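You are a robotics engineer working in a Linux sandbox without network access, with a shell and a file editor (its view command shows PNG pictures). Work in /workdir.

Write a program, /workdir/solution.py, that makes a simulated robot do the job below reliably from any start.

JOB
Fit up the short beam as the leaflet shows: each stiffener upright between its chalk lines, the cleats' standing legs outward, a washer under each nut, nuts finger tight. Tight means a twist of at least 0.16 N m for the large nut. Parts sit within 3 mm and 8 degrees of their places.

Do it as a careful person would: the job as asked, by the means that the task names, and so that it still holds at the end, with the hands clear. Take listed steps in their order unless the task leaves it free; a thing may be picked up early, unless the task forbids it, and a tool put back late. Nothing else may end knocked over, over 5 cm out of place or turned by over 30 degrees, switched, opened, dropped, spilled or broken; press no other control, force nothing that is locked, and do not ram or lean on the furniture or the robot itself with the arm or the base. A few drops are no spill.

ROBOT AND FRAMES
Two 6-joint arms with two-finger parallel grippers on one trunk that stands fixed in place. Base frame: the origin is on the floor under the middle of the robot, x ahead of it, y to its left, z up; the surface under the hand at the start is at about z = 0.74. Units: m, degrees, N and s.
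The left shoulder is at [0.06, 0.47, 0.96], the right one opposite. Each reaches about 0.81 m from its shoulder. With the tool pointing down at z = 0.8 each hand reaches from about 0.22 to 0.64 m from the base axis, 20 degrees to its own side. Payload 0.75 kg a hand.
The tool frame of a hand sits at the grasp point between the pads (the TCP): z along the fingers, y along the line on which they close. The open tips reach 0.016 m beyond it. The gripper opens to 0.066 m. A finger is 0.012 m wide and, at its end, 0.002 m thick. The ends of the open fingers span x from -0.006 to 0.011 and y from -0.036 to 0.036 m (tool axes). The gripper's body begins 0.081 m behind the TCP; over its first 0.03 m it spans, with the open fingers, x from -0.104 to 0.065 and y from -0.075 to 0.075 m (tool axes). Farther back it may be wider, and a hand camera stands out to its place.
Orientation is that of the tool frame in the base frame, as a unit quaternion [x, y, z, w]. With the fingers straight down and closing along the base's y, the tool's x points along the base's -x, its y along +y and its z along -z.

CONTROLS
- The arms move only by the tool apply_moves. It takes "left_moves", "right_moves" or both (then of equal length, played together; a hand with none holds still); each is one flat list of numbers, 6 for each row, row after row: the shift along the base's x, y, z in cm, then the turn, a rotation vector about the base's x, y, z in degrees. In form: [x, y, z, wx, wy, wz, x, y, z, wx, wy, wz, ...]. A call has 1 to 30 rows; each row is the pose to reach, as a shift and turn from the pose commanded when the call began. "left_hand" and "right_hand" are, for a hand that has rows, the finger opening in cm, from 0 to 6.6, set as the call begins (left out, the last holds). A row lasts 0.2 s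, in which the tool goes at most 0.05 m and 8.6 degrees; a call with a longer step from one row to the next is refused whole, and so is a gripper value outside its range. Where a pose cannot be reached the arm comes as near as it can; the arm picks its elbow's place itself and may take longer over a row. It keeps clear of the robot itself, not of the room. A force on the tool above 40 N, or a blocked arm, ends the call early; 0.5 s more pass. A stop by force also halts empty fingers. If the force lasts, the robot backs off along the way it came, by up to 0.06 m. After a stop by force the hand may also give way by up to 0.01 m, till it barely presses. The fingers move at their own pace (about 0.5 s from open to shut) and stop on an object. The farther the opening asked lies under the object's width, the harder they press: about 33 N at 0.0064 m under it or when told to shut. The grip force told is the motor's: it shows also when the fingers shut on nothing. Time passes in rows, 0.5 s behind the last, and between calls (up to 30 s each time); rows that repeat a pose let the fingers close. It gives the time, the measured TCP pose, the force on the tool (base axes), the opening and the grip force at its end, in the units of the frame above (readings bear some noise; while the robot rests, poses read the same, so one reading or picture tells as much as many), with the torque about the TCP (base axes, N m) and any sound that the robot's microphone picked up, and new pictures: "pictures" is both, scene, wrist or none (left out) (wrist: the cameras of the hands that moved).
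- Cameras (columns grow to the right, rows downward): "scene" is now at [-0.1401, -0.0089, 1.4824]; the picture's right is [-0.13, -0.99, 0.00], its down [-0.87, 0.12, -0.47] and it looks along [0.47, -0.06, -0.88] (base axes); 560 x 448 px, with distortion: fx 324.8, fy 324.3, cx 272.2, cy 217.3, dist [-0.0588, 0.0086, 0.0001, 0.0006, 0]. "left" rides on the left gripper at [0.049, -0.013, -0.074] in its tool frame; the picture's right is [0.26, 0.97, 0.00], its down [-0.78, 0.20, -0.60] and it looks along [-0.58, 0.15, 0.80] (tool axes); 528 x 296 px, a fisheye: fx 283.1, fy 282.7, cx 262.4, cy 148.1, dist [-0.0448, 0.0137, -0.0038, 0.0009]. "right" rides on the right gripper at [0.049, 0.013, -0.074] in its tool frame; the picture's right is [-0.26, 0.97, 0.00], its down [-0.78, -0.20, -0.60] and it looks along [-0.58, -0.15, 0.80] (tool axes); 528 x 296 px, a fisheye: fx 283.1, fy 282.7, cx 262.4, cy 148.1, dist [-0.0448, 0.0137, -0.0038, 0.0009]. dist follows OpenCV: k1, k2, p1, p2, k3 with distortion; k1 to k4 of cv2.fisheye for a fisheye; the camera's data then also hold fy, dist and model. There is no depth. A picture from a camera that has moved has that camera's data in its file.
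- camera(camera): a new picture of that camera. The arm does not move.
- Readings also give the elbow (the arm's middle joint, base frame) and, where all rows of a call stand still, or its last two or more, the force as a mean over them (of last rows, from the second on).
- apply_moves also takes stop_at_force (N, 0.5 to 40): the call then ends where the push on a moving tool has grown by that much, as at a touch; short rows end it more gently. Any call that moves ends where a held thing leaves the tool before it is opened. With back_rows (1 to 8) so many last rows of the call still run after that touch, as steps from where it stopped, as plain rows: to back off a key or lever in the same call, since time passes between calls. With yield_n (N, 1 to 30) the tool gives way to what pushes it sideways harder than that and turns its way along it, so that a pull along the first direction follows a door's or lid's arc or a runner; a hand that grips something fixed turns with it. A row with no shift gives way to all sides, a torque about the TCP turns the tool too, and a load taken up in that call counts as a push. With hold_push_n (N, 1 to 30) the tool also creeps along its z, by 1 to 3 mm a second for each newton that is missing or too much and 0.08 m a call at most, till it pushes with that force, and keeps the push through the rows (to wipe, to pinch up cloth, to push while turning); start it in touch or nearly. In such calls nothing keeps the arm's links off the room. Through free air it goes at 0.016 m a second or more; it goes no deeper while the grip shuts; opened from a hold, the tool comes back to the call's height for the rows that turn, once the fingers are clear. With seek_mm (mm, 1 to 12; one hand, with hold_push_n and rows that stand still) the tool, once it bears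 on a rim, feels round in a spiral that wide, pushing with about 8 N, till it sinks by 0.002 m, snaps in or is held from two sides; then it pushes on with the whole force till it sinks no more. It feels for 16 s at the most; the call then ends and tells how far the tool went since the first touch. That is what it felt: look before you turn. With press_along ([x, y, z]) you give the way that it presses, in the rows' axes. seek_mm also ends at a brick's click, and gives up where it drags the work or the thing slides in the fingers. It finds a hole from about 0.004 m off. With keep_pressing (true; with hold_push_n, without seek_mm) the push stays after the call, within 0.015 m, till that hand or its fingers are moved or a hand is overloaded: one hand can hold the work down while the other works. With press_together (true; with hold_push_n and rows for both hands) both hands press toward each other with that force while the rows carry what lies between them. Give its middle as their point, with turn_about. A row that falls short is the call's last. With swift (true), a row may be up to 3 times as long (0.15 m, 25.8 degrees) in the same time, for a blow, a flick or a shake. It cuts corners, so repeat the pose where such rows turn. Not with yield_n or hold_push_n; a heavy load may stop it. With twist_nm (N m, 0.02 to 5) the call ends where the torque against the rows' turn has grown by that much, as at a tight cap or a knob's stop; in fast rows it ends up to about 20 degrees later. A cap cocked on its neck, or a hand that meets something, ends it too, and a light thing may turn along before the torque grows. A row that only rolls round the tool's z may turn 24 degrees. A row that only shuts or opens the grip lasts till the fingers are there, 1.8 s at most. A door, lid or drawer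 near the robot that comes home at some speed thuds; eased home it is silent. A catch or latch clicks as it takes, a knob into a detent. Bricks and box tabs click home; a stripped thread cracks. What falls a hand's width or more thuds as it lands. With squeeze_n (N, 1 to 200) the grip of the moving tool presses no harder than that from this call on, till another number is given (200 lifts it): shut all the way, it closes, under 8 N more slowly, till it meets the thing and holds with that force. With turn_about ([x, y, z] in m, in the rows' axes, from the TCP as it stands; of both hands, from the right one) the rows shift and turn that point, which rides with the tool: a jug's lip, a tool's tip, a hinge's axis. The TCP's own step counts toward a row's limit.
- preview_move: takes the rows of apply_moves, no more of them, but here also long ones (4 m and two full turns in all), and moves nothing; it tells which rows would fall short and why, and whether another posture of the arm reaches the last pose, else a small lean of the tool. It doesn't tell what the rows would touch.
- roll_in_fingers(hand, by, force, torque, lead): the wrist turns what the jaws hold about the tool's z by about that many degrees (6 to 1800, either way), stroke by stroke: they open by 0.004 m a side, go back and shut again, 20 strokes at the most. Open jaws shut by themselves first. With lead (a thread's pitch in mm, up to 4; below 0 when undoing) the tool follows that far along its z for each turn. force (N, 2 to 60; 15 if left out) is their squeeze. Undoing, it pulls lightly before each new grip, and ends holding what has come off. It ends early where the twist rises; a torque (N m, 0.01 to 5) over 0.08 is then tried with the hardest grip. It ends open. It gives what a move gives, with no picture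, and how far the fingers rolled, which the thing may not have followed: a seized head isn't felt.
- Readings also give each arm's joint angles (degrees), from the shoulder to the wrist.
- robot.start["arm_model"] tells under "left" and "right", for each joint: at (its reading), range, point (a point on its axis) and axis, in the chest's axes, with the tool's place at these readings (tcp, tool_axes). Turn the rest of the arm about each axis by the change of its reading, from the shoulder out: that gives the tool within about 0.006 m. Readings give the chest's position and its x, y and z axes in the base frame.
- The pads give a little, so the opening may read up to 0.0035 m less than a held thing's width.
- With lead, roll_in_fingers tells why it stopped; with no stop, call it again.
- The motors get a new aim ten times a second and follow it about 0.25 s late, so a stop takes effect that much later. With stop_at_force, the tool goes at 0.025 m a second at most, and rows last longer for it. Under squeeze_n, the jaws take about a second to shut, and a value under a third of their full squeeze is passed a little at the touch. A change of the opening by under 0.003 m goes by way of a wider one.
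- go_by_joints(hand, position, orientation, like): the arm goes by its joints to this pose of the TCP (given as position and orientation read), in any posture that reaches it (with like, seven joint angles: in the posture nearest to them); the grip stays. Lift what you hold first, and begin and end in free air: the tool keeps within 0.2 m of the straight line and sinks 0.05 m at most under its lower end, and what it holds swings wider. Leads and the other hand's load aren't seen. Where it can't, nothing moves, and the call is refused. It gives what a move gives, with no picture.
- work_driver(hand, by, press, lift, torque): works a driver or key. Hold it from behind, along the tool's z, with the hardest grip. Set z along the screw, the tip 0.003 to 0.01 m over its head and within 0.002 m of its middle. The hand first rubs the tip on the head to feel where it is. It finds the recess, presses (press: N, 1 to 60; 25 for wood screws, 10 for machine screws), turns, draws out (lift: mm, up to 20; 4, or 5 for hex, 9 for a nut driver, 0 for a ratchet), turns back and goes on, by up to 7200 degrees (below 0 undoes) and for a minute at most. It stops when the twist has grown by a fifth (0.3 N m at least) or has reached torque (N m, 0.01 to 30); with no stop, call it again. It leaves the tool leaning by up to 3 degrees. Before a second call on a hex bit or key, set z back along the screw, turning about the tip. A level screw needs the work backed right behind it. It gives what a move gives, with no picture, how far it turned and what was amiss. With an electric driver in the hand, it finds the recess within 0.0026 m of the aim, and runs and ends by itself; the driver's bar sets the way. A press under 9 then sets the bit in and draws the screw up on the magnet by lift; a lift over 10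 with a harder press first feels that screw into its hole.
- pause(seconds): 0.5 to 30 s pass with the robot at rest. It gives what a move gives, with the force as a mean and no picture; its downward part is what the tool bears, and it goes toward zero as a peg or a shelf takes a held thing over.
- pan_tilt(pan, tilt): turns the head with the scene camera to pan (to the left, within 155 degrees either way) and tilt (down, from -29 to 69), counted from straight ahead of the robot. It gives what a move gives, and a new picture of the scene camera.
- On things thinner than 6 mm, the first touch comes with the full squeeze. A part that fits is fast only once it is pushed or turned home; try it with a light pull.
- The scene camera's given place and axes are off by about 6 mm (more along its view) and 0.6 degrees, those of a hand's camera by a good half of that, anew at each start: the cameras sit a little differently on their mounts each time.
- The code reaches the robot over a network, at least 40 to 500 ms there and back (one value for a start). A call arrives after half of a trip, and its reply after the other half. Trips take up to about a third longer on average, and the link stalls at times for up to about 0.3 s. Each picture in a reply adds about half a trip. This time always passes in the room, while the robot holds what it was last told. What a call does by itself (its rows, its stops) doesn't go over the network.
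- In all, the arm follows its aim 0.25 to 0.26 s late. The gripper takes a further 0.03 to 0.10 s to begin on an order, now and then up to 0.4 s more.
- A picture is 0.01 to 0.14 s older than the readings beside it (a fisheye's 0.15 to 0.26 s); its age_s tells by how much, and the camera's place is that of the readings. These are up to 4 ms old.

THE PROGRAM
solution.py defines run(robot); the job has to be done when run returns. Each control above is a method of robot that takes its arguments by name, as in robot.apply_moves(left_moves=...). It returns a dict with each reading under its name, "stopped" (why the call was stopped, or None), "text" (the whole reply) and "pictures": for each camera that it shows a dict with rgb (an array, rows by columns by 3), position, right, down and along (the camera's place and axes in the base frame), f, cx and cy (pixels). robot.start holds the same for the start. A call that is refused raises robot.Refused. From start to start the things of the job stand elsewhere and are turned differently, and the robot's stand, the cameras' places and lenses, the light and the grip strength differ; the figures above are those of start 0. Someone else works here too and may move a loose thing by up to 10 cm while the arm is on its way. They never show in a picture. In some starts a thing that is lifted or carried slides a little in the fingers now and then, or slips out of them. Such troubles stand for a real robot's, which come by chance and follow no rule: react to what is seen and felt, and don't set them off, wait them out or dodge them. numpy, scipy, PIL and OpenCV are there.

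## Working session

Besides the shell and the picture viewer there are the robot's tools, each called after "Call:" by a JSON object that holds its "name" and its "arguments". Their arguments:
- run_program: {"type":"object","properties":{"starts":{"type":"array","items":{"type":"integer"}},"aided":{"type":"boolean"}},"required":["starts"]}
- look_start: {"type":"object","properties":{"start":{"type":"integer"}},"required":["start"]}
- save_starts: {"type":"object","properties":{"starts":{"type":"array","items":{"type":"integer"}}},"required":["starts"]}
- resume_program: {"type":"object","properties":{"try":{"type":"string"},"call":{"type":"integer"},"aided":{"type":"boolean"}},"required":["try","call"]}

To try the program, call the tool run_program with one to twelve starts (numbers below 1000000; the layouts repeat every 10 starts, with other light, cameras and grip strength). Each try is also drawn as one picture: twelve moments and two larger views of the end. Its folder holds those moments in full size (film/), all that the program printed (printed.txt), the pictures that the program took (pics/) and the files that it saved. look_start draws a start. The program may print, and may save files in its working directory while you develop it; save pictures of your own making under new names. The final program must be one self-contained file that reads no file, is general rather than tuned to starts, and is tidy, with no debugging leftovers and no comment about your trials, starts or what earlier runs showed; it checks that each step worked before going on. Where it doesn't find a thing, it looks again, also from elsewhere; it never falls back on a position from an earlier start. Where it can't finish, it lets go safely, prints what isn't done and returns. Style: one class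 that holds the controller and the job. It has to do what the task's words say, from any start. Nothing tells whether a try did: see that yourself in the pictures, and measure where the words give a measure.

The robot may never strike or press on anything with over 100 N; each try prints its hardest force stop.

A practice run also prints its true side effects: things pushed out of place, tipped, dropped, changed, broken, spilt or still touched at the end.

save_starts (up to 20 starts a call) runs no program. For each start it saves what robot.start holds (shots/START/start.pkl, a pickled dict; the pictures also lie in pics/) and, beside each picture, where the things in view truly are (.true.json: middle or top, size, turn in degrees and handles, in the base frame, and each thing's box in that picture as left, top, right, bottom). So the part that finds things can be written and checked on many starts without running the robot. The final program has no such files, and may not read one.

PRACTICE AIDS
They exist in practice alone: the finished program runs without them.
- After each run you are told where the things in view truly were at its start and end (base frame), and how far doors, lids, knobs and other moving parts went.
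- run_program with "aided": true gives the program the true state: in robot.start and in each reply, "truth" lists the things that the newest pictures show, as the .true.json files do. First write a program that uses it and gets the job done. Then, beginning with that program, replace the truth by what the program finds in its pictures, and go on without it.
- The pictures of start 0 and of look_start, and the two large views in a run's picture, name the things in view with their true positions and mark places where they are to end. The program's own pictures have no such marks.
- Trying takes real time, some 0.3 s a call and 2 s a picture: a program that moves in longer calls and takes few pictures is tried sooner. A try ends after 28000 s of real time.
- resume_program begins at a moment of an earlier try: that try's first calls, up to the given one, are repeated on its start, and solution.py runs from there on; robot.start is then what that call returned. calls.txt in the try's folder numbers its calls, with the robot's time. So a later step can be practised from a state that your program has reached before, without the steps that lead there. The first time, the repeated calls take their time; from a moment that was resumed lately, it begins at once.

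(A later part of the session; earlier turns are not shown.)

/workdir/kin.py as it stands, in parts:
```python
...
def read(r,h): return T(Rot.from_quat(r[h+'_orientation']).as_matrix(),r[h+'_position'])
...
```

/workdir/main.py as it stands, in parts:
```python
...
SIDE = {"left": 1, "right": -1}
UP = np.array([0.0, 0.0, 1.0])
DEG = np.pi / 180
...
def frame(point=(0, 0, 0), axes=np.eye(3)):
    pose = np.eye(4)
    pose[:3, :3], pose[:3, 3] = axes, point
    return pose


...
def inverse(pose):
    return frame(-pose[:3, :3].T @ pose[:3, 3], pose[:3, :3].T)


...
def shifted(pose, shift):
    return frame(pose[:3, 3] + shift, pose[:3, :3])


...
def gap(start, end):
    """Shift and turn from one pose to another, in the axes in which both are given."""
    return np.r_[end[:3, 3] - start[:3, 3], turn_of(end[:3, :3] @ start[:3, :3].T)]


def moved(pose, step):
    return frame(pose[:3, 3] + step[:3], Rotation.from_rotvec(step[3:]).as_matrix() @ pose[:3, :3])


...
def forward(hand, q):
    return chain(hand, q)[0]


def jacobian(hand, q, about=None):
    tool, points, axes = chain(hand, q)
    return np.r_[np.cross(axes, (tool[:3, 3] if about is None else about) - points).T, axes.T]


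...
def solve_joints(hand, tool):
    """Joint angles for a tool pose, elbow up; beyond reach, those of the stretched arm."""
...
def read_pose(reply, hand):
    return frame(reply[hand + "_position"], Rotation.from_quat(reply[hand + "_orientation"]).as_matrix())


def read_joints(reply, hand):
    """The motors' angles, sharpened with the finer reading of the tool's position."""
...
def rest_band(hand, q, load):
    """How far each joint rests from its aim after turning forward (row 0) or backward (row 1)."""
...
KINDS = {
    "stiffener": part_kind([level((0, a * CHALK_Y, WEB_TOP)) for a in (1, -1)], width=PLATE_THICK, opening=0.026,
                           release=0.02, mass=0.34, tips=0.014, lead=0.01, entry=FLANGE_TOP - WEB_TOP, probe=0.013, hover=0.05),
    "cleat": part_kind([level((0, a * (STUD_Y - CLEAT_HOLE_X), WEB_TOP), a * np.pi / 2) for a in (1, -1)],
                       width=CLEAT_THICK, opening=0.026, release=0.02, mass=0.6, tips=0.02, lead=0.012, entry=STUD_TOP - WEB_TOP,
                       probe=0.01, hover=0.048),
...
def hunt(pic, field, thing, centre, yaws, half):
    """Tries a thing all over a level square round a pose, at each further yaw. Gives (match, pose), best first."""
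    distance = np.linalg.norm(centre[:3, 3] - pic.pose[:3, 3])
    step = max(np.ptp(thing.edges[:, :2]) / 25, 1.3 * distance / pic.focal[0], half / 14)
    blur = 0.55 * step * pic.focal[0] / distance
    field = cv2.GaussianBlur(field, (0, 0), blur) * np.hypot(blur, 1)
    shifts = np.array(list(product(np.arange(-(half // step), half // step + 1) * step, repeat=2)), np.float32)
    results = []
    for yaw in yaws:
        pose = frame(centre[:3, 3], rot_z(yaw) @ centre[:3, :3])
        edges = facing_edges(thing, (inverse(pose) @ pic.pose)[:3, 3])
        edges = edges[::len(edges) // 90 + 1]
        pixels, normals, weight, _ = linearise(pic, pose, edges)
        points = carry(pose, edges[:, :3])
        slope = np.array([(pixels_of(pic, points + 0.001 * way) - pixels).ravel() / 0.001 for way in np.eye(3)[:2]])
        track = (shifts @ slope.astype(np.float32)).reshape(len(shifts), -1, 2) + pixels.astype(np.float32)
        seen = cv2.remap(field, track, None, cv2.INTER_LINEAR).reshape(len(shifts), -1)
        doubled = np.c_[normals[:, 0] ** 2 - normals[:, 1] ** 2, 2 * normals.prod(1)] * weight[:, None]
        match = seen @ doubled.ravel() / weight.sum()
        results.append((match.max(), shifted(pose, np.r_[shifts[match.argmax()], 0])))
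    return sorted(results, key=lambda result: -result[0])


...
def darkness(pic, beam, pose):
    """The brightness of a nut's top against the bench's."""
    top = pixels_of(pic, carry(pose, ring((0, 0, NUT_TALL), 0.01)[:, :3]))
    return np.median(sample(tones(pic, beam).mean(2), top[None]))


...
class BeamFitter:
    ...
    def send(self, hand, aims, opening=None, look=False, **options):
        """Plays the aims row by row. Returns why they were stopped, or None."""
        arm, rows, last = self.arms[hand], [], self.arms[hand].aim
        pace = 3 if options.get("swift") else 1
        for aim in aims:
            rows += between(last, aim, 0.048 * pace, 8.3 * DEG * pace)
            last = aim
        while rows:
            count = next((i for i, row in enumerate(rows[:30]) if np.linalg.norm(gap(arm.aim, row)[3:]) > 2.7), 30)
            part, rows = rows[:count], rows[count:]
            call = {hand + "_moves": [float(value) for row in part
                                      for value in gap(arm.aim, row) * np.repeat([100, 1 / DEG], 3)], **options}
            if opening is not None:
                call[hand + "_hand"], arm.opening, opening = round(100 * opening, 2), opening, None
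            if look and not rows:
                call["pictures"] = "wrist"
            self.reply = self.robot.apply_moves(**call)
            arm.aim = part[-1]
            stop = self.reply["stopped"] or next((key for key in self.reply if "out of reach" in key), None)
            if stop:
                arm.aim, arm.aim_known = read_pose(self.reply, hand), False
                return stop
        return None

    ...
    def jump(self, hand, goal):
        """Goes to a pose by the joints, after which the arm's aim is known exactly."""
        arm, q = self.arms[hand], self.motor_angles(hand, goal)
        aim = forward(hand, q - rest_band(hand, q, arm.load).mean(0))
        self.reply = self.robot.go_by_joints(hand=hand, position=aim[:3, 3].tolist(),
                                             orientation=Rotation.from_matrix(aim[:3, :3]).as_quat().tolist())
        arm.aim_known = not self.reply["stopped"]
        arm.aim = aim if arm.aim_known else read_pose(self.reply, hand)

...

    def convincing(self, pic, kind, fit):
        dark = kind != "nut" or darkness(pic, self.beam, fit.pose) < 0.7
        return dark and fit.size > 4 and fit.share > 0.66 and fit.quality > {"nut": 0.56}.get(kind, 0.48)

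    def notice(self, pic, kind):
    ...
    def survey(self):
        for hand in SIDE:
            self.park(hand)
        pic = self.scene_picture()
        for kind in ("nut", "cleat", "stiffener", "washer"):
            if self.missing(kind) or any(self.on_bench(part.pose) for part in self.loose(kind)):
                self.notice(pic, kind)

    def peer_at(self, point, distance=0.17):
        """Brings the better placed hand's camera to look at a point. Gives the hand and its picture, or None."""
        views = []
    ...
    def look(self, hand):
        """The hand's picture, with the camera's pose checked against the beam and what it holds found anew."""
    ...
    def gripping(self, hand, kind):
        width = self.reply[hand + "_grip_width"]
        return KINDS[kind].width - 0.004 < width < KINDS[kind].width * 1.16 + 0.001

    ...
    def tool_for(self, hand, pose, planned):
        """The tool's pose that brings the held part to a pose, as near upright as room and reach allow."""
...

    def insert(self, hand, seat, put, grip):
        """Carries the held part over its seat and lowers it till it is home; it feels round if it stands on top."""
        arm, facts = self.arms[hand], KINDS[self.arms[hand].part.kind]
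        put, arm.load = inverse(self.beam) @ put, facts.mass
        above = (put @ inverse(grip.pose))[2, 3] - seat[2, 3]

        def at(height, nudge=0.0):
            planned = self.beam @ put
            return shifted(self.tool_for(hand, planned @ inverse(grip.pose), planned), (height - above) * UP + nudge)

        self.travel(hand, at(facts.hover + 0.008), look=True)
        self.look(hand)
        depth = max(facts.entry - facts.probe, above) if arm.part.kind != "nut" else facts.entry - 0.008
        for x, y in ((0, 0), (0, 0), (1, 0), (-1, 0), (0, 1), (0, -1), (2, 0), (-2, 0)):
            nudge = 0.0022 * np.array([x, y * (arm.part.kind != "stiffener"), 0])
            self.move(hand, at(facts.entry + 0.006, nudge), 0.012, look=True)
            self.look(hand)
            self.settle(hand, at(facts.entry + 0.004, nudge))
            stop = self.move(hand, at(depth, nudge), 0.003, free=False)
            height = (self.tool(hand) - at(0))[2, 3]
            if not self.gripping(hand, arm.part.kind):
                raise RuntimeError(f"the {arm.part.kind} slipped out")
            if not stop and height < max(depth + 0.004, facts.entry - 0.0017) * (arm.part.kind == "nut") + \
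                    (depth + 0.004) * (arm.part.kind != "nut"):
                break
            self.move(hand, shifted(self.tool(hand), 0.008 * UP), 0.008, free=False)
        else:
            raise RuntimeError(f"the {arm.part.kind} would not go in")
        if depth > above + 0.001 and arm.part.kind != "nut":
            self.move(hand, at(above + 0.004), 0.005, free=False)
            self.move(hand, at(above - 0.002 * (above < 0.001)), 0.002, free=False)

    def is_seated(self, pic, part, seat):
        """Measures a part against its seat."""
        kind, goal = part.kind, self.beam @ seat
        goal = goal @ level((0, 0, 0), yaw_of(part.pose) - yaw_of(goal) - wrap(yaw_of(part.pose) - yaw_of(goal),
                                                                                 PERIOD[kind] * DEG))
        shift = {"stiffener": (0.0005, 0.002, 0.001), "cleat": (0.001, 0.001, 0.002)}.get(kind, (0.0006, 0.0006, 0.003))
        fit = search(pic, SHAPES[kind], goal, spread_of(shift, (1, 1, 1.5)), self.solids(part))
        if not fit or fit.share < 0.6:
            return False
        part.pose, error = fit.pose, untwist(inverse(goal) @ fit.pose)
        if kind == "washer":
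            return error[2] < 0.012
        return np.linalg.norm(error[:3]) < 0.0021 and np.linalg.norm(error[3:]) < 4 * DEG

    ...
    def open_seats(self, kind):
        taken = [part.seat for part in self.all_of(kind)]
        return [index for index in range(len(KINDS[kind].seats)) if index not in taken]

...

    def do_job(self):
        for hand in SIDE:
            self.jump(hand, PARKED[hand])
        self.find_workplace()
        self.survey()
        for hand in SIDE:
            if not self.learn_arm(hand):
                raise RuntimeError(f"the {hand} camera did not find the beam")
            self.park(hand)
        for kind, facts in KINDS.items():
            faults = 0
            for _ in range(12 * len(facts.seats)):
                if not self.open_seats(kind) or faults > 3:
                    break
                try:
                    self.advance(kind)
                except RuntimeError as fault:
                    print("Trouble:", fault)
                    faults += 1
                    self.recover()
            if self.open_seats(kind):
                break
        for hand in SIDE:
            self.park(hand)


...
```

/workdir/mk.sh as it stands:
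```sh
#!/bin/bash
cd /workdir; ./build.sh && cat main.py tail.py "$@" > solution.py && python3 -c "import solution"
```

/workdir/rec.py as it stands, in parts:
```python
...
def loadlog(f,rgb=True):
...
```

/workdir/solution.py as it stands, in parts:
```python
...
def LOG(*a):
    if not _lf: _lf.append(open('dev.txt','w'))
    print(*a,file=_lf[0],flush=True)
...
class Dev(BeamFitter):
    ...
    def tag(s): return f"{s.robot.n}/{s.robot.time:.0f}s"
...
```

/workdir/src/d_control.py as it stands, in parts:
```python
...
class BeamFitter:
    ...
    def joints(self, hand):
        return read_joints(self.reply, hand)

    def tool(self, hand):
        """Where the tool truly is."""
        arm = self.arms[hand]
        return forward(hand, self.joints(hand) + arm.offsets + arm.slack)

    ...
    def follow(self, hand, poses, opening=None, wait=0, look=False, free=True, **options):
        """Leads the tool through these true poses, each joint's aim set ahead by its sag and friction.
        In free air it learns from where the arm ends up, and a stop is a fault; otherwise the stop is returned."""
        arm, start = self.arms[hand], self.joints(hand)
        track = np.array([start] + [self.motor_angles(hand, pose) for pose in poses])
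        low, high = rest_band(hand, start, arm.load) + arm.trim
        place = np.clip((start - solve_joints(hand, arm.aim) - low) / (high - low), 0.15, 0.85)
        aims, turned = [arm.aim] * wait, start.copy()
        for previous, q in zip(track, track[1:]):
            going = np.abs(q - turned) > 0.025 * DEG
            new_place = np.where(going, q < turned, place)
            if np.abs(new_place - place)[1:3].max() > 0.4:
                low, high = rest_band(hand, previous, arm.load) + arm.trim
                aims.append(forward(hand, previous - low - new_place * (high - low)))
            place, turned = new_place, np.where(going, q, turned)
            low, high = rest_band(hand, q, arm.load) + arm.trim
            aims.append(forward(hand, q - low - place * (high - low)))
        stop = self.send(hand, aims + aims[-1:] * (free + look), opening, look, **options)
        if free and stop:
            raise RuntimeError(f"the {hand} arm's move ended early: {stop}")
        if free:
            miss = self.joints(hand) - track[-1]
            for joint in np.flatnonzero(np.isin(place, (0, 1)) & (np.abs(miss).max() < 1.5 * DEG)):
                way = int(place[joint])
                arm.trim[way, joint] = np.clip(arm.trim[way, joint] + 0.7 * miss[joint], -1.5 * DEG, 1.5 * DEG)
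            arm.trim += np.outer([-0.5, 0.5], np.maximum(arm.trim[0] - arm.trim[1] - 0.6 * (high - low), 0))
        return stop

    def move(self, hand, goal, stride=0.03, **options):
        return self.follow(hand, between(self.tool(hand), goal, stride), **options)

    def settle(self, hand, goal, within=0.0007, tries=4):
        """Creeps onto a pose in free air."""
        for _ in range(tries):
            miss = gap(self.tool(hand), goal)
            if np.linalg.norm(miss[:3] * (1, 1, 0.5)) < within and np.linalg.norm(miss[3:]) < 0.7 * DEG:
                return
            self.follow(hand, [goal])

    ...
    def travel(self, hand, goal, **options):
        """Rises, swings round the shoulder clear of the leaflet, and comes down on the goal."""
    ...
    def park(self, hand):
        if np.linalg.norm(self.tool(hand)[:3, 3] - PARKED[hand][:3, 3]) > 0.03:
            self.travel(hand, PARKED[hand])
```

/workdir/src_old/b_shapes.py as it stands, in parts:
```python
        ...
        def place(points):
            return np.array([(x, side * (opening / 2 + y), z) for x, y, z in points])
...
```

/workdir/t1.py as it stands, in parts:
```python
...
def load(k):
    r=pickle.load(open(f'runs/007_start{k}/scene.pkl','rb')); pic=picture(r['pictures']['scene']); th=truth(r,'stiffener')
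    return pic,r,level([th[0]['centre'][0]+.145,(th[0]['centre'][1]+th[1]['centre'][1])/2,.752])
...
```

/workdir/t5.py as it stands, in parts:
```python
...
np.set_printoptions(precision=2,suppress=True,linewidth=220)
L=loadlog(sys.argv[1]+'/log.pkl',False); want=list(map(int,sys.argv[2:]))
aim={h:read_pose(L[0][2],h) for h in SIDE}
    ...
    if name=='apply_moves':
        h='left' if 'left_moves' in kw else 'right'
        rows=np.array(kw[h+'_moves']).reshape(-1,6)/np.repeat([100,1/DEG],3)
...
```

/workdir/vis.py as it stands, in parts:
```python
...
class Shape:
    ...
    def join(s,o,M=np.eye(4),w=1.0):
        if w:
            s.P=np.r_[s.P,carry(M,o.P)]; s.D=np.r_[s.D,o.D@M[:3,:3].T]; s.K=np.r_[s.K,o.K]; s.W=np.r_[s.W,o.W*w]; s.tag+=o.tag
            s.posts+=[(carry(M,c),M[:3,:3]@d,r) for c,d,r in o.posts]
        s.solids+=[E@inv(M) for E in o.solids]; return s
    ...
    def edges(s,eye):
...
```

```bash
cd /workdir && cat > t6.py <<'E'
import sys
from main import *
from rec import loadlog
np.set_printoptions(precision=2,suppress=True,linewidth=220,sign=' ')
L=loadlog(sys.argv[1]+'/log.pkl',False); a,b=int(sys.argv[2]),int(sys.argv[3])
aim={h:read_pose(L[0][2],h) for h in SIDE}
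for n,(name,kw,r) in enumerate(L):
    h=None
    if name=='go_by_joints':
        h=kw['hand']; aim[h]=frame(kw['position'],Rotation.from_quat(kw['orientation']).as_matrix())
    if name=='apply_moves':
        h='left' if 'left_moves' in kw else 'right'
        rows=np.array(kw[h+'_moves']).reshape(-1,6)/np.repeat([100,1/DEG],3)
        if a<=n<=b:
            q=read_joints(L[n-1][2],h); moving=np.zeros(6)
            for row in rows:
                qa=solve_joints(h,moved(aim[h],row)); lo,hi=rest_band(h,q,0); new=np.clip(q,qa+lo,qa+hi); moving=np.where(abs(new-q)>1e-5,np.sign(new-q),moving); q=new
            qm=read_joints(r,h); e=gap(forward(h,q),forward(h,qm))
            print(n,h[0],len(rows),''.join('-0+'[int(m)+1] for m in moving),(qm-q)/DEG,np.round(e[:3]*1000,1),np.round(e[3:]/DEG,1))
        aim[h]=moved(aim[h],rows[-1])
        if r['stopped']: aim[h]=read_pose(r,h)
E
python3 t6.py runs/009_start33 102 168
```

```text
102 r 17 --+++- [-0.04  0.03 -0.03  0.18 -0.06 -0.34] [ 0.4  0.5  0.1] [ 0.2 -0.1  0.3]
103 l 27 -+++-- [ 0.02 -0.08  0.12 -0.02  0.08  0.25] [-0.3  0.7  0.2] [ 0.1  0.1 -0.2]
104 l 4 -+++-- [ 0.   -0.21  0.45  0.02 -0.52  0.38] [-0.1  0.5 -0.4] [-0.3 -0.1 -0.4]
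105 l 3 +++0-- [ 0.09  0.1   0.02  0.02 -0.09  0.21] [ 0.6  0.5 -0.9] [ 0.   0.  -0.1]
106 l 4 -++0-+ [ 0.14  0.1  -0.16 -0.04  0.24  0.41] [ 0.8  0.6 -0.1] [ 0.1  0.2 -0.2]
107 l 1 -0+0-0 [-0.04  0.04  0.02  0.22 -0.06  0.01] [ 0.3  0.2 -0.4] [ 0.1 -0.1 -0.2]
108 l 22 +++--+ [ 0.15 -0.25  0.64  0.13 -0.54  0.33] [ 1.1  1.5 -0.9] [-0.  -0.2 -0.1]
109 l 6 -+++-0 [-0.06  0.21 -0.21 -0.09  0.23 -0.13] [-0.9 -0.5 -0.9] [ 0.1  0.2  0. ]
110 l 3 ++--+0 [ 0.02  0.27 -0.95 -0.25  0.58  0.  ] [ 0.6 -1.4  2.3] [-0.3  0.1 -0. ]
111 l 3 +0++-+ [ 0.05 -0.25  0.14  0.09 -0.11  0.15] [ 0.8  0.4  1.6] [-0.1 -0.2 -0.1]
112 l 6 0++0-+ [-0.   -0.05  0.33 -0.39 -0.12  0.13] [-1.5 -0.5 -0.9] [-0.2  0.4 -0. ]
113 l 1 0+0+00 [-0.    0.14 -0.34 -0.28  0.31 -0.06] [-0.5 -0.8  0.5] [-0.1  0.3  0.1]
114 l 4 0+++-0 [-0.08  0.04  0.58 -0.18 -0.2   0.19] [-2.4  0.2 -3.1] [ 0.1  0.4 -0.2]
115 l 1 000000 [ 0.01 -0.01  0.03  0.   -0.05  0.  ] [ 0.1 -0.  -0. ] [-0. -0.  0.]
116 l 1 000000 [ 0.05 -0.06  0.18 -0.16 -0.15  0.1 ] [-0.1  0.  -0.3] [-0.2  0.1  0. ]
117 l 8 +0-++- [ 0.09 -0.18 -0.08  0.14 -0.16  0.1 ] [ 1.8  0.3  2. ] [-0.2 -0.4  0. ]
118 l 20 -+++-+ [-0.04  0.07  0.24 -0.22 -0.44  0.28] [-0.8 -0.3 -1.4] [-0.2  0.1 -0.2]
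119 l 4 -+++-- [ 0.04  0.04  0.28  0.01 -0.24  0.34] [-0.4  1.2 -1.3] [ 0.1  0.  -0.3]
120 l 3 -++0-- [-0.07  0.02  0.09  0.12 -0.05  0.03] [-0.5  0.4 -0.5] [ 0.1 -0.  -0.2]
121 l 5 +++0-+ [ 0.12  0.06 -0.04 -0.27  0.33  0.35] [-0.4  0.9 -0.2] [ 0.2  0.3 -0. ]
122 l 1 00+0-0 [ 0.    0.02  0.04  0.09 -0.01 -0.02] [ 0.   0.4 -0.3] [ 0.1 -0.  -0. ]
123 l 22 +++0-- [-0.05  0.21 -0.25  0.24 -0.02 -0.25] [ 0.9 -0.5 -0.7] [ 0.1 -0.2  0.1]
124 l 4 +++--+ [-0.04  0.08 -0.15 -0.01  0.09  0.  ] [-0.  -0.5 -0. ] [ 0.  0. -0.]
125 l 3 ++--++ [-0.03  0.1  -0.34 -0.06  0.29  0.  ] [ 0.2 -0.8  0.8] [-0.   0.1 -0. ]
126 l 6 0++0-+ [ 0.02 -0.21  0.25 -0.21 -0.24 -0.06] [-0.4 -0.3  0.7] [-0.3 -0.   0.2]
127 l 2 0+-+++ [-0.03 -0.28  0.14 -0.15 -0.12  0.13] [-0.3 -0.7  1.8] [-0.3 -0.1 -0.1]
128 l 3 0+0+-- [-0.05 -0.07 -0.14  0.07 -0.02 -0.27] [ 0.6 -0.9  1.3] [-0.1 -0.2  0.2]
129 l 1 000000 [-0.03  0.04  0.03 -0.02 -0.18 -0.01] [-0.  -0.5 -0.5] [-0.1 -0.1 -0. ]
130 l 1 000000 [-0.02 -0.03  0.09  0.02 -0.11 -0.01] [-0.1 -0.  -0.2] [-0.  -0.1 -0. ]
131 l 7 +--0+0 [ 0.09 -0.14 -0.14  0.08  0.01 -0.06] [ 1.4  0.   1.9] [-0.1 -0.2  0.1]
132 l 22 +-++++ [-0.11 -0.11  0.08 -0.03 -0.01 -0.16] [-0.4 -0.5 -0.1] [-0.  -0.   0.1]
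133 r 28 +++--- [ 0.08  0.18 -0.27 -0.17  0.3  -0.19] [-0.1  0.2 -0.3] [-0.3 -0.1  0.3]
134 r 4 ++++-+ [ 0.08  0.23 -0.06  0.04  0.05  0.27] [-0.9 -0.  -1.7] [-0.2  0.1 -0.2]
135 r 3 0++0-- [ 0.05  0.12 -0.02 -0.19 -0.08  0.14] [ 0.1 -0.  -0.9] [-0.1 -0.1  0. ]
136 r 5 -+0+-- [-0.03 -0.12  0.08  0.06  0.12 -0.04] [-0.1 -0.5  0.7] [-0.   0.1 -0. ]
137 r 3 0+00-+ [ 0.05  0.01 -0.08 -0.06  0.2   0.11] [-0.3 -0.   0.3] [-0.1  0.  -0. ]
138 r 1 0000-0 [ 0.01  0.01 -0.07  0.01  0.17  0.04] [-0.2 -0.1  0.2] [-0.1  0.1 -0. ]
139 r 22 -+++-+ [-0.19  0.13 -0.08  0.22  0.3   0.03] [-0.1 -1.3 -0.8] [-0.   0.4 -0.3]
140 r 4 0+++-- [ 0.01 -0.09  0.56  0.25 -0.24 -0.53] [-2.4 -0.5 -1.9] [ 0.   0.3  0.4]
141 r 3 0+-0++ [-0.05 -0.01 -0.02  0.01  0.07  0.18] [ 0.1 -0.4  0.1] [-0.   0.1 -0.2]
142 r 3 0--00- [ 0.    0.05 -0.5   0.1   0.16  0.04] [ 1.8  1.5  2. ] [ 0.2 -0.2 -0.1]
143 r 3 0-+--- [-0.01 -0.24 -0.02  0.03  0.2  -0.3 ] [-0.1 -0.   2.1] [ 0.1 -0.   0.3]
144 r 3 0++0-+ [-0.   -0.24  0.43 -0.22 -0.2   0.38] [-0.7 -1.3  0. ] [-0.2 -0.1 -0.3]
145 r 5 0+0+-- [ 0.   -0.03  0.14  0.28  0.04  0.16] [-1.2  0.3 -0.4] [ 0.1  0.3 -0.3]
146 r 2 000--- [ 0.01  0.04  0.03  0.05  0.09 -0.35] [-0.6 -0.1 -0.5] [-0.1  0.2  0.3]
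147 r 3 0+0--+ [ 0.   -0.04 -0.01 -0.18  0.42 -0.08] [-0.8 -1.1  0.3] [-0.3  0.2  0.2]
148 r 1 000000 [ 0.   -0.01 -0.01 -0.02  0.    0.06] [ 0.1  0.   0.1] [-0.  -0.  -0.1]
149 r 1 000000 [ 0.01 -0.01  0.    0.01  0.01  0.  ] [-0.1  0.1  0.1] [ 0.  0.  0.]
150 r 7 0--0+0 [-0.01 -0.04 -0.25 -0.08  0.34  0.16] [ 0.4 -0.2  1.5] [-0.1  0.  -0.1]
151 r 19 +++--- [ 0.11 -0.12  0.14  0.05  0.09 -0.14] [-1.4 -0.2  0.5] [-0.1  0.1  0.2]
152 r 4 +++0-+ [ 0.04 -0.21  0.39  0.1  -0.03 -0.23] [-1.2 -1.   0.1] [-0.1  0.1  0.2]
153 r 3 0++--+ [ 0.13 -0.16  0.45 -0.08 -0.07  0.28] [-1.6 -1.3 -0.7] [-0.2  0.  -0.1]
154 r 5 -+-+-- [ 0.03 -0.07 -0.27  0.02 -0.12  0.19] [ 0.5  2.2  2. ] [ 0.4 -0.2 -0.2]
155 r 3 --0+0- [ 0.08 -0.06 -0.02 -0.01  0.08  0.32] [-0.6  0.3  0.7] [ 0.   0.  -0.2]
156 r 2 -0++0- [ 0.06 -0.1   0.24  0.16  0.29 -0.12] [-1.7 -1.5 -0.2] [-0.3  0.3  0.1]
157 r 1 -00000 [ 0.03 -0.04  0.01  0.01 -0.   -0.01] [-0.3  0.2  0.3] [ 0. -0.  0.]
158 r 22 -++0-+ [-0.16 -0.4   0.54  0.09 -0.17 -0.1 ] [-1.  -2.   0.6] [ 0.1  0.  -0.1]
159 r 4 +++--+ [-0.19 -0.26  0.19  0.03 -0.   -0.17] [ 0.4 -1.5  1.2] [ 0.1 -0.  -0. ]
160 r 3 ++-0++ [-0.05  0.01 -0.07 -0.01 -0.05  0.1 ] [ 0.8  0.   0.3] [ 0.1 -0.1 -0.1]
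161 r 3 0-00+- [ 0.01  0.02 -0.1   0.13  0.29  0.03] [-0.6  0.1  0.3] [-0.   0.2 -0.1]
162 r 2 --0--- [-0.   -0.09  0.07 -0.22  0.09  0.01] [-0.1 -0.9  0.4] [-0.2 -0.1  0.1]
163 r 6 -+++-0 [ 0.02  0.01 -0.05 -0.14  0.32 -0.07] [-0.5 -0.6  0.1] [-0.3  0.1  0.2]
164 r 1 -0++-+ [ 0.02 -0.    0.04 -0.13  0.28  0.17] [-0.9 -0.9 -0.2] [-0.3  0.2 -0.1]
165 r 3 -+++-- [ 0.03 -0.1   0.27 -0.14 -0.24  0.05] [-0.4 -0.6 -0.4] [-0.1 -0.1  0.1]
166 r 1 000000 [-0.02  0.    0.02 -0.01  0.   -0.01] [ 0.  -0.2 -0.1] [-0.  0. -0.]
167 r 1 000000 [-0.   -0.01  0.    0.    0.01  0.1 ] [ 0.   0.   0.1] [ 0.  -0.  -0.1]
168 r 7 0--0+0 [ 0.04 -0.33  0.24 -0.09 -0.13  0.  ] [-0.4 -0.2  1.5] [ 0.1 -0.2  0.1]
```

```bash
cd /workdir && python3 - <<'E'
import re
def sub(f,a,b,n=1):
    s=open('src/'+f).read(); assert s.count(a)>=1,(f,a); open('src/'+f,'w').write(s.replace(a,b))
sub('e_find.py','''    def convincing(self, pic, kind, fit):
        dark = kind != "nut" or darkness(pic, self.beam, fit.pose) < 0.7
        return dark and fit.size > 4 and fit.share > 0.66 and fit.quality > {"nut": 0.56}.get(kind, 0.48)
''','''    def convincing(self, pic, kind, fit):
        dark = kind != "nut" or pic.fisheye or darkness(pic, self.beam, fit.pose) < 0.7
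        return dark and fit.size > 4 and fit.share > 0.66 and fit.quality > {"nut": 0.56}.get(kind, 0.48)
''')
sub('d_control.py','''            miss = self.joints(hand) - track[-1]
            for joint in np.flatnonzero(np.isin(place, (0, 1)) & (np.abs(miss).max() < 1.5 * DEG)):
                way = int(place[joint])
                arm.trim[way, joint] = np.clip(arm.trim[way, joint] + 0.7 * miss[joint], -1.5 * DEG, 1.5 * DEG)
''','''            miss, lever = gap(poses[-1], self.tool(hand))[:3], jacobian(hand, track[-1])[:3, :3]
            share = np.linalg.solve(lever.T @ lever + 0.006 * np.eye(3), lever.T @ miss)
            for joint in np.flatnonzero(np.isin(place[:3], (0, 1)) & (np.linalg.norm(miss) < 0.008)):
                arm.trim[int(place[joint]), joint] += 0.35 * share[joint]
''')
sub('d_control.py','going = np.abs(q - turned) > 0.025 * DEG','going = np.abs(q - turned) > (0.03 if free else 0.12) * DEG')
sub('c_vision.py','np.ptp(thing.edges[:, :2]) / 25','np.ptp(thing.edges[:, :2]) / 50')
s=open('src/g_handle.py').read()
a=s.index('    def insert('); b=s.index('    def is_seated(')
s=s[:a]+'''    def insert(self, hand, seat, put, grip):
        """Carries the held part over its seat and lowers it till it is home; it feels round if it stands on top."""
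        arm, kind = self.arms[hand], self.arms[hand].part.kind
        facts, put, arm.load = KINDS[kind], inverse(self.beam) @ put, KINDS[kind].mass
        last = (put @ inverse(grip.pose))[2, 3] - seat[2, 3]

        def at(height):
            planned = self.beam @ put
            return shifted(self.tool_for(hand, planned @ inverse(grip.pose), planned), (height - last) * UP)

        def lower(height, stride, nudge=0.0):
            """Gives how far off its seat the part has ended."""
            self.move(hand, shifted(at(height), nudge), stride, free=False)
            if not self.gripping(hand, kind):
                raise RuntimeError(f"the {kind} slipped out")
            return gap(at(0), self.tool(hand))[:3]

        self.travel(hand, at(facts.hover + 0.008), look=True)
        self.look(hand)
        inside = max(facts.entry - facts.probe, last)
        for x, y in ((0, 0), (0, 0), (1, 0), (-1, 0), (0, 1), (0, -1), (2, 0), (-2, 0)):
            nudge = 0.0022 * np.array([x, y * (kind != "stiffener"), 0])
            self.move(hand, shifted(at(facts.entry + 0.006), nudge), 0.012, look=True)
            self.look(hand)
            self.settle(hand, shifted(at(facts.entry + 0.004), nudge))
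            if lower(inside - 0.005 * (kind == "nut"), 0.003, nudge)[2] < min(inside + 0.004, facts.entry - 0.0017):
                break
            self.move(hand, shifted(self.tool(hand), 0.008 * UP), 0.008, free=False)
        else:
            raise RuntimeError(f"the {kind} would not go in")
        for _ in range(5 if last < inside - 0.001 else 0):
            lower(last + 0.005, 0.005)
            off = lower(last - 0.001, 0.002)
            if off[2] > last + 0.002:
                off = lower(last - 0.003, 0.002)
            if kind != "stiffener" or abs(off[1]) < 0.0012:
                break

'''+s[b:]
open('src/g_handle.py','w').write(s)
sub('i_job.py','''    def do_job(self):
        for hand''','''    def prepare(self):
        for hand''')
sub('i_job.py','''            self.park(hand)
        for kind, facts in KINDS.items():''','''            self.park(hand)

    def fit_up(self):
        for kind, facts in KINDS.items():''')
sub('i_job.py','''            self.park(hand)


def run''','''            self.park(hand)

    def do_job(self):
        self.prepare()
        self.fit_up()


def run''')
E
cat > resume.py <<'E'
"""resume.py RUN [call]: lists the saved states, or builds solution.py to go on from one."""
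import sys,pickle,base64,zlib,os
from main import *
out=[]; f=open(sys.argv[1]+'/states.pkl','rb')
while True:
    try: out.append(pickle.load(f))
    except EOFError: break
if len(sys.argv)<3: print([(n,sum(t.seat is not None for t in s['things'])) for n,s in out]); sys.exit()
n,s=[o for o in out if o[0]==int(sys.argv[2])][0]
open('extra.py','w').write(f'''
STATE={base64.b64encode(zlib.compress(pickle.dumps(s)))!r}
def run(robot):
    import base64,zlib
    s=Dev(robot); vars(s).update(pickle.loads(zlib.decompress(base64.b64decode(STATE)))); s.robot.n={n}
    if hasattr(s,'upgrade'): s.upgrade()
    try: s.fit_up()
    except Exception: LOG(traceback.format_exc()); raise
    finally: LOG(s.tag(),'END',{{k:s.open_seats(k) for k in KINDS}})
''')
os.system('./mk.sh extra.py '+' '.join(sys.argv[3:]))
E
./build.sh; python3 resume.py runs/009_start33 168; sed -n 165,172p runs/009_start33/calls.txt | cut -c1-160
```

```text
165 434.1 s apply_moves
166 435.2 s apply_moves
167 436.8 s apply_moves
168 439.2 s apply_moves
169 444.4 s apply_moves
170 451.3 s apply_moves
171 456.5 s apply_moves
172 461.5 s apply_moves
```

Call:
{"name": "resume_program", "arguments": {"try": "009", "call": 168, "aided": true}}

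```text
refused: try: one of 007_start21, 007_start22, 007_start23, 007_start29, 007_start20, 007_start28, 007_start27, 007_start26, 007_start25, 007_start24, 008_start8, 009_start33
```

Call:
{"name": "resume_program", "arguments": {"try": "009_start33", "call": 168, "aided": true}}

```text
start 33: the program crashed; ended at 684 s after 95 calls; force stops 0; side effects: none; picture: runs/010_start33/film.png
truly, at the start (base frame, m): stiffener plate middle [0.3, 0.295, 0.762], turned -90.0 degrees; end cleat middle [0.449, 0.306, 0.765], turned -14.0 degrees; stiffener plate middle [0.3, -0.395, 0.762], turned -90.0 degrees; end cleat middle [0.408, -0.35, 0.765], turned -76.0 degrees; thick washer middle [0.27, 0.136, 0.758], turned -90.0 degrees; thick washer middle [0.27, 0.082, 0.758], turned -90.0 degrees; thick washer middle [0.27, 0.028, 0.758], turned -90.0 degrees; thick washer middle [0.27, -0.026, 0.758], turned -90.0 degrees; large nut middle [0.308, -0.089, 0.746], turned -19.0 degrees; large nut middle [0.267, -0.15, 0.746], turned -5.0 degrees; large nut middle [0.352, -0.259, 0.746], turned 3.0 degrees; large nut middle [0.266, -0.24, 0.746], turned 26.0 degrees; beam leaflet middle [0.665, -0.001, 0.873], turned -89.0 degrees
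truly, at the end (base frame, m): stiffener plate middle [0.444, -0.004, 0.814], turned 0.0 degrees; end cleat middle [0.446, 0.113, 0.82], turned 90.0 degrees; stiffener plate middle [0.444, -0.096, 0.814], turned 0.0 degrees; end cleat middle [0.446, -0.213, 0.82], turned -89.0 degrees; thick washer middle [0.418, 0.1, 0.803], turned -21.0 degrees; thick washer middle [0.473, 0.1, 0.803], turned -23.0 degrees; thick washer middle [0.418, -0.2, 0.803], turned -161.0 degrees; thick washer middle [0.473, -0.201, 0.803], turned -160.0 degrees; large nut middle [0.473, 0.1, 0.821], turned -114.0 degrees; large nut middle [0.267, -0.15, 0.746], turned -5.0 degrees; large nut middle [0.352, -0.259, 0.746], turned 3.0 degrees; large nut middle [0.266, -0.24, 0.746], turned 26.0 degrees; beam leaflet middle [0.665, -0.001, 0.873], turned -89.0 degrees
Trouble: the nut has slid too far in the fingers
Traceback (most recent call last):
  File "solution.py", line 1863, in run
    try: s.fit_up()
         ~~~~~~~~^^
  File "solution.py", line 1746, in fit_up
    self.advance(kind)
    ~~~~~~~~~~~~^^^^^^
  File "solution.py", line 1816, in advance
    def advance(s,kind): s.state(); return super().advance(kind)
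                                           ~~~~~~~~~~~~~~~^^^^^^
  File "solution.py", line 1703, in advance
    self.run_down(grip.hand, seat, grip)
    ~~~~~~~~~~~~~^^^^^^^^^^^^^^^^^^^^^^^
  File "solution.py", line 1635, in run_down
    self.follow(hand, back, look=unseen > 2, **({"swift": True} if fast else {}))
    ~~~~~~~~~~~^^^^^^^^^^^^^^^^^^^^^^^^^^^^^^^^^^^^^^^^^^^^^^^^^^^^^^^^^^^^^^^^^^
  File "solution.py", line 997, in follow
    stop = self.send(hand, aims + aims[-1:] * (free + look), opening, look, **options)
                                  ~~~~~~~~~~^~~~~~~~~~~~~~~
TypeError: can't multiply sequence by non-int of type 'numpy.bool'
```

```bash
cd /workdir && cat runs/010_start33/dev.txt | cut -c1-200 | grep -v '^ \|^Trace' | awk 'NR<=200' | sed 's/beam s[0-9.]* q[0-9.]* n[0-9]*//' | head -90
```

```text
168/439s PLAN nut [-137.9  -38.4  -12. ] y-21 -> 0 seat left c0.3 t20 h-51>71 0s
170/451s  see True s0.89 q0.77 n57 [-138.1  -38.2  -10.9] y-21 moved [-0.2  0.1  1.1]  true [0.308, -0.089] z0.74 y-19 t0
171/454s  see True s0.87 q0.78 n69 [-138.9  -37.9  -10.5] y-20 moved [-0.8  0.3  0.5]  true [0.308, -0.089] z0.74 y-19 t0
174/459s  grasp w 0.0232 21.6 off [ 0.8 -0.7  0.1]
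175/466s  held [ 1.2 -0.5 -1.1] [0.3 1.9 0. ]   at [ 27.7 150.6  91.2] y-19 lean1.6 true [0.474, 0.104] z0.84 y101 t0
176/468s  held [ 0.1 -0.2 -0.1] [ 0.1  0.3 -0. ]   at [ 27.2 150.5  74.4] y-19 lean0.4 true [0.473, 0.103] z0.824 y101 t1
178/472s   contact move err [-0.6 -1.7  7.1] F [-11.4, 9.9, 7.7] [ 27.5 148.1  67.5] y-19
179/474s   contact move err [ 0.7 -0.1  0.1] F [-0.1, 1.2, -2.1] [ 28.1 148.   75.6] y-19
180/475s  held [ 1.2 -0.1 -0.2] [0.3 1.2 0. ]   at [ 25.7 150.7  71.6] y-19 lean1.0 true [0.472, 0.104] z0.821 y101 t1
185/484s   contact move err [ 1.1 -1.4  9.1] F [1.7, -3.2, 15.6] [ 29.3 148.6  69.5] y-19
186/486s   contact move err [-0.6  0.4 -1.3] F [-0.4, 0.0, -2.7] [ 28.7 148.9  76.2] y-20
187/488s  held [-0.1 -0.1 -0.3] [-0.2  0.1  0. ]   at [ 29.1 150.1  75.8] y-19 lean0.3 true [0.475, 0.103] z0.825 y101 t2
190/493s   contact move err [ 1.1 -1.   9.5] F [1.3, -4.1, 15.9] [ 31.6 148.9  69.9] y-20
191/494s   contact move err [ 0.2 -1.6  4.7] F [-1.6, 1.1, -2.1] [ 31.8 147.3  82.6] y-19
192/496s  held [ 0.   0.  -0.1] [-0.3  0.2  0. ]   at [ 25.9 149.3  76.3] y-19 lean0.4 true [0.472, 0.102] z0.826 y101 t2
197/504s   contact move err [ 1.6 -2.1  7.2] F [4.0, -5.0, 13.7] [ 27.8 147.7  67.7] y-19
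198/506s   contact move err [ 0.2 -0.3  1.7] F [6.4, -6.3, -1.1] [ 27.8 147.3  77.3] y-19
199/508s  held [1.7 0.  1.3] [0.  1.3 0. ]   at [ 28.2 150.7  74.3] y-19 lean1.5 true [0.474, 0.104] z0.824 y101 t1
201/511s   contact move err [ 1.7 -0.6  8.5] F [1.6, -3.6, 15.4] [ 29.9 151.6  68.9] y-19
202/513s   contact move err [-1.1  0.1 -1.1] F [1.2, -0.9, -2.8] [ 28.7 151.7  75.8] y-20
203/515s  held [ 0.6 -0.2 -1.4] [0.  3.7 0. ]   at [ 27.1 146.8  74.7] y-19 lean3.8 true [0.473, 0.101] z0.823 y101 t3
205/519s   contact move err [-0.7 -0.6  7.3] F [-2.2, 0.4, 10.3] [ 27.4 147.2  67.7] y-19
206/520s   contact move err [-0.1  0.3 -1.4] F [0.2, -0.1, -2.6] [ 27.3 147.6  74.3] y-20
207/522s  held [ 0.8 -0.  -0.5] [ 0.2  1.3 -0. ]   at [ 31.9 149.2  75.3] y-19 lean1.3 true [0.478, 0.103] z0.825 y101 t0
207/522s FAULT RuntimeError: the nut has slid too far in the fingers
209/532s  held [ 0.1  0.1 -0. ] [-0.2 -0.5 -0. ]  beam nofit at [ 26.9 252.6  13.9] y180 lean0.5 true [0.473, 0.2] z0.763 y-60 t1
211/535s   contact move err [ 1.2 -1.5  4.7] F [-4.7, 3.2, 8.9] [ 28.2 250.1  -9.5] y-180
214/540s  see True s0.92 q0.77 n69 [ 30.4 247.7 -11.4] y-180 moved [ 2.2 -2.5  0.8]  true [0.475, 0.197] z0.74 y-59 t0
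214/540s PLAN nut [ 30.4 247.7 -11.4] y-180 -> 0 seat left c0.1 t0 h-90>110 0s
215/545s  see False s0.77 q0.56 n73 [ 30.4 247.7 -11.4] y-180 moved [0. 0. 0.] beam nofit true [0.475, 0.197] z0.74 y-59 t0
215/545s notice nut 0
217/552s survey le[659  -4] ra[270  58] ho[300 292] ho[ 295 -396] nu[ 263 -150] nu[ 261 -240] nu[ 348 -260] nu[472 197]
217/552s PLAN nut [ 29.2 248.8 -12.2] y-10 -> 0 seat left c0.1 t0 h-100>110 0s
218/560s  see True s0.79 q0.59 n53 [ 30.5 247.4 -11.8] y0 moved [ 1.3 -1.5  0.4]  true [0.475, 0.197] z0.74 y-59 t0
218/560s PLAN nut [ 30.5 247.4 -11.8] y0 -> 0 seat left c0.1 t0 h-90>110 0s
219/565s  see False s0.80 q0.55 n73 [ 30.5 247.4 -11.8] y0 moved [0. 0. 0.] beam nofit true [0.475, 0.197] z0.74 y-59 t0
219/565s notice nut 0
221/571s survey le[659  -4] ra[270  58] ho[300 292] ho[ 295 -396] nu[ 263 -150] nu[ 261 -240] nu[ 348 -260] nu[472 197]
221/571s PLAN nut [ 29.2 248.8 -12.2] y-10 -> 0 seat left c0.1 t0 h-100>110 0s
222/579s  see True s0.78 q0.59 n52 [ 30.6 247.4 -11.6] y1 moved [ 1.4 -1.4  0.6]  true [0.475, 0.197] z0.74 y-59 t0
222/579s PLAN nut [ 30.6 247.4 -11.6] y1 -> 0 seat left c0.1 t0 h-90>110 0s
223/584s  see True s0.83 q0.57 n69 [ 30.7 247.5 -10.6] y0 moved [0.1 0.1 1. ] beam nofit true [0.475, 0.197] z0.74 y-59 t0
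228/592s  grasp w 0.0231 22.2 off [1.1 2.9 0.3]
230/602s  held [-0.4 -0.5 -1.2] [0.3 3.  0. ]   at [ 27.4 151.4  93.6] y20 lean2.9 true [0.473, 0.103] z0.844 y140 t0
231/604s  held [ 0.1 -0.2 -0.2] [ 0.1  0.3 -0. ]   at [ 29.2 150.8  75.1] y20 lean0.5 true [0.474, 0.102] z0.825 y140 t3
233/608s   contact move err [ 0.  -0.3  6.7] F [-1.0, 0.5, 15.3] [ 28.1 149.7  67.1] y20
234/609s   contact move err [ 0.6 -0.8  0.4] F [-0.4, 0.4, -2.7] [ 28.7 148.9  75.5] y20
235/611s  held [ 1.6 -0.1 -0. ] [0.1 3.3 0. ]   at [ 30.7 148.9  75.7] y20 lean3.7 true [0.476, 0.101] z0.825 y140 t0
237/615s   contact move err [ 0.1 -0.8  7.5] F [-2.3, 2.0, 14.4] [ 28.1 149.2  67.9] y20
238/617s   contact move err [-0.8 -0.4 -0.5] F [-1.2, 0.6, -3.2] [ 27.4 148.7  75.4] y20
239/618s  held [0.7 0.3 2.6] [-0.3  4.4  0. ]   at [ 29.8 149.7  71.8] y20 lean4.4 true [0.475, 0.101] z0.824 y140 t0
244/627s   contact move err [ 1.  -0.7  7.7] F [7.8, -7.9, 2.1] [ 31.4 149.2  68.1] y20
245/628s   contact move err [ 1.9 -0.7  3.8] F [6.7, -6.6, -1.2] [ 33.6 148.4  79.9] y20
246/630s  held [-0.   0.2  0.1] [-0.3  0.1  0.1]   at [ 25.6 150.1  74.7] y20 lean0.4 true [0.47, 0.1] z0.826 y141 t4
248/634s   contact move err [2.2 0.1 5.2] F [3.7, -1.0, 9.9] [ 28.2 150.   65.6] y20
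251/648s   stroke z11.9 315>315   w 0.0231 F [-11.1, 9.3, 14.2] M 0.05 
253/651s  strokes left t0 -205..120 op0.036
261/681s   stroke z11.1 300>299   w 0.0231 F [-3.7, 3.2, 14.3] M 0.02 see True d[ 0.2 -0.   1. ] -1 .816 y-175 t0
TypeError: can't multiply sequence by non-int of type 'numpy.bool'

263/683s END {'stiffener': [], 'cleat': [], 'washer': [], 'nut': [0, 1, 2, 3]}
```

```bash
cd /workdir && cat > t7.py <<'E'
import sys
from main import *
from rec import loadlog
L=loadlog(sys.argv[1]+'/log.pkl',False); off=int(sys.argv[2])
for n in map(int,sys.argv[4:]):
    r=L[n-off][2]
    print(n,[(t['centre'],t['foot_top_z'],t['yaw'],t['tilt']) for t in r.get('truth',[]) if sys.argv[3] in t['name'] and t['centre'][2]>0.79])
E
python3 t7.py runs/010_start33 168 nut 176 178 180 185 190 197 201 205 233 237 244 248 249 250 251 252 253 255 257 260 261 262; python3 -c "
import cv2,numpy as np
fs=['0215_see','0218_see','0231_held','0255_nut']
import glob; print(glob.glob('runs/010_start33/ov/*nut*'))
ims=[cv2.imread(g) for g in ['runs/010_start33/ov/%s.jpg'%f for f in fs[:3]]+sorted(glob.glob('runs/010_start33/ov/????_nut.jpg'))[:1]]
cv2.imwrite('v/a.png',np.vstack([np.hstack(ims[:2]),np.hstack(ims[2:])]))"; tail -18 runs/010_start33/calls.txt | tr '\n' ' '
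```

```text
176 [([0.473, 0.103, 0.831], [0.824, 0.837], 101.0, 1)]
178 [([0.473, 0.1, 0.824], [0.817, 0.83], 101.0, 0)]
180 [([0.472, 0.104, 0.828], [0.821, 0.835], 101.0, 1)]
185 [([0.475, 0.102, 0.827], [0.82, 0.833], 101.0, 2)]
190 [([0.477, 0.102, 0.827], [0.82, 0.834], 100.0, 2)]
197 [([0.473, 0.1, 0.824], [0.817, 0.83], 101.0, 0)]
201 [([0.475, 0.105, 0.826], [0.819, 0.833], 101.0, 2)]
205 [([0.473, 0.1, 0.824], [0.817, 0.83], 101.0, 0)]
233 [([0.473, 0.1, 0.824], [0.817, 0.83], 140.0, 0)]
237 [([0.473, 0.1, 0.824], [0.817, 0.83], 140.0, 0)]
244 [([0.477, 0.1, 0.827], [0.819, 0.834], 141.0, 4)]
248 [([0.473, 0.1, 0.824], [0.817, 0.83], 140.0, 0)]
249 [([0.473, 0.1, 0.823], [0.817, 0.83], -10.0, 0)]
250 [([0.473, 0.1, 0.822], [0.816, 0.829], -161.0, 0)]
251 [([0.473, 0.1, 0.822], [0.816, 0.829], -174.0, 0)]
252 [([0.473, 0.1, 0.822], [0.816, 0.829], -175.0, 0)]
253 [([0.473, 0.1, 0.822], [0.816, 0.829], -175.0, 0)]
255 [([0.473, 0.1, 0.822], [0.816, 0.829], -175.0, 0)]
257 [([0.473, 0.1, 0.822], [0.816, 0.829], -175.0, 0)]
260 [([0.473, 0.1, 0.821], [0.815, 0.828], 33.0, 0)]
261 [([0.473, 0.1, 0.821], [0.814, 0.827], -114.0, 0)]
262 [([0.473, 0.1, 0.821], [0.814, 0.827], -114.0, 0)]
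['runs/010_start33/ov/0219_notice_nut.jpg', 'runs/010_start33/ov/0215_notice_nut.jpg', 'runs/010_start33/ov/0257_nut.jpg', 'runs/010_start33/ov/0221_notice_nut.jpg', 'runs/010_start33/ov/0217_notice_nut.jpg']
246 629.9 s apply_moves 247 631.8 s apply_moves 248 633.8 s apply_moves 249 641.6 s apply_moves 250 647.1 s apply_moves 251 648.4 s apply_moves 252 649.8 s apply_moves 253 651.1 s apply_moves 254 657.3 s apply_moves 255 662.6 s apply_moves 256 664.7 s apply_moves 257 666.6 s apply_moves 258 668.7 s apply_moves 259 670.0 s apply_moves 260 675.8 s apply_moves 261 680.9 s apply_moves 262 682.0 s apply_moves 263 683.4 s apply_moves 
```

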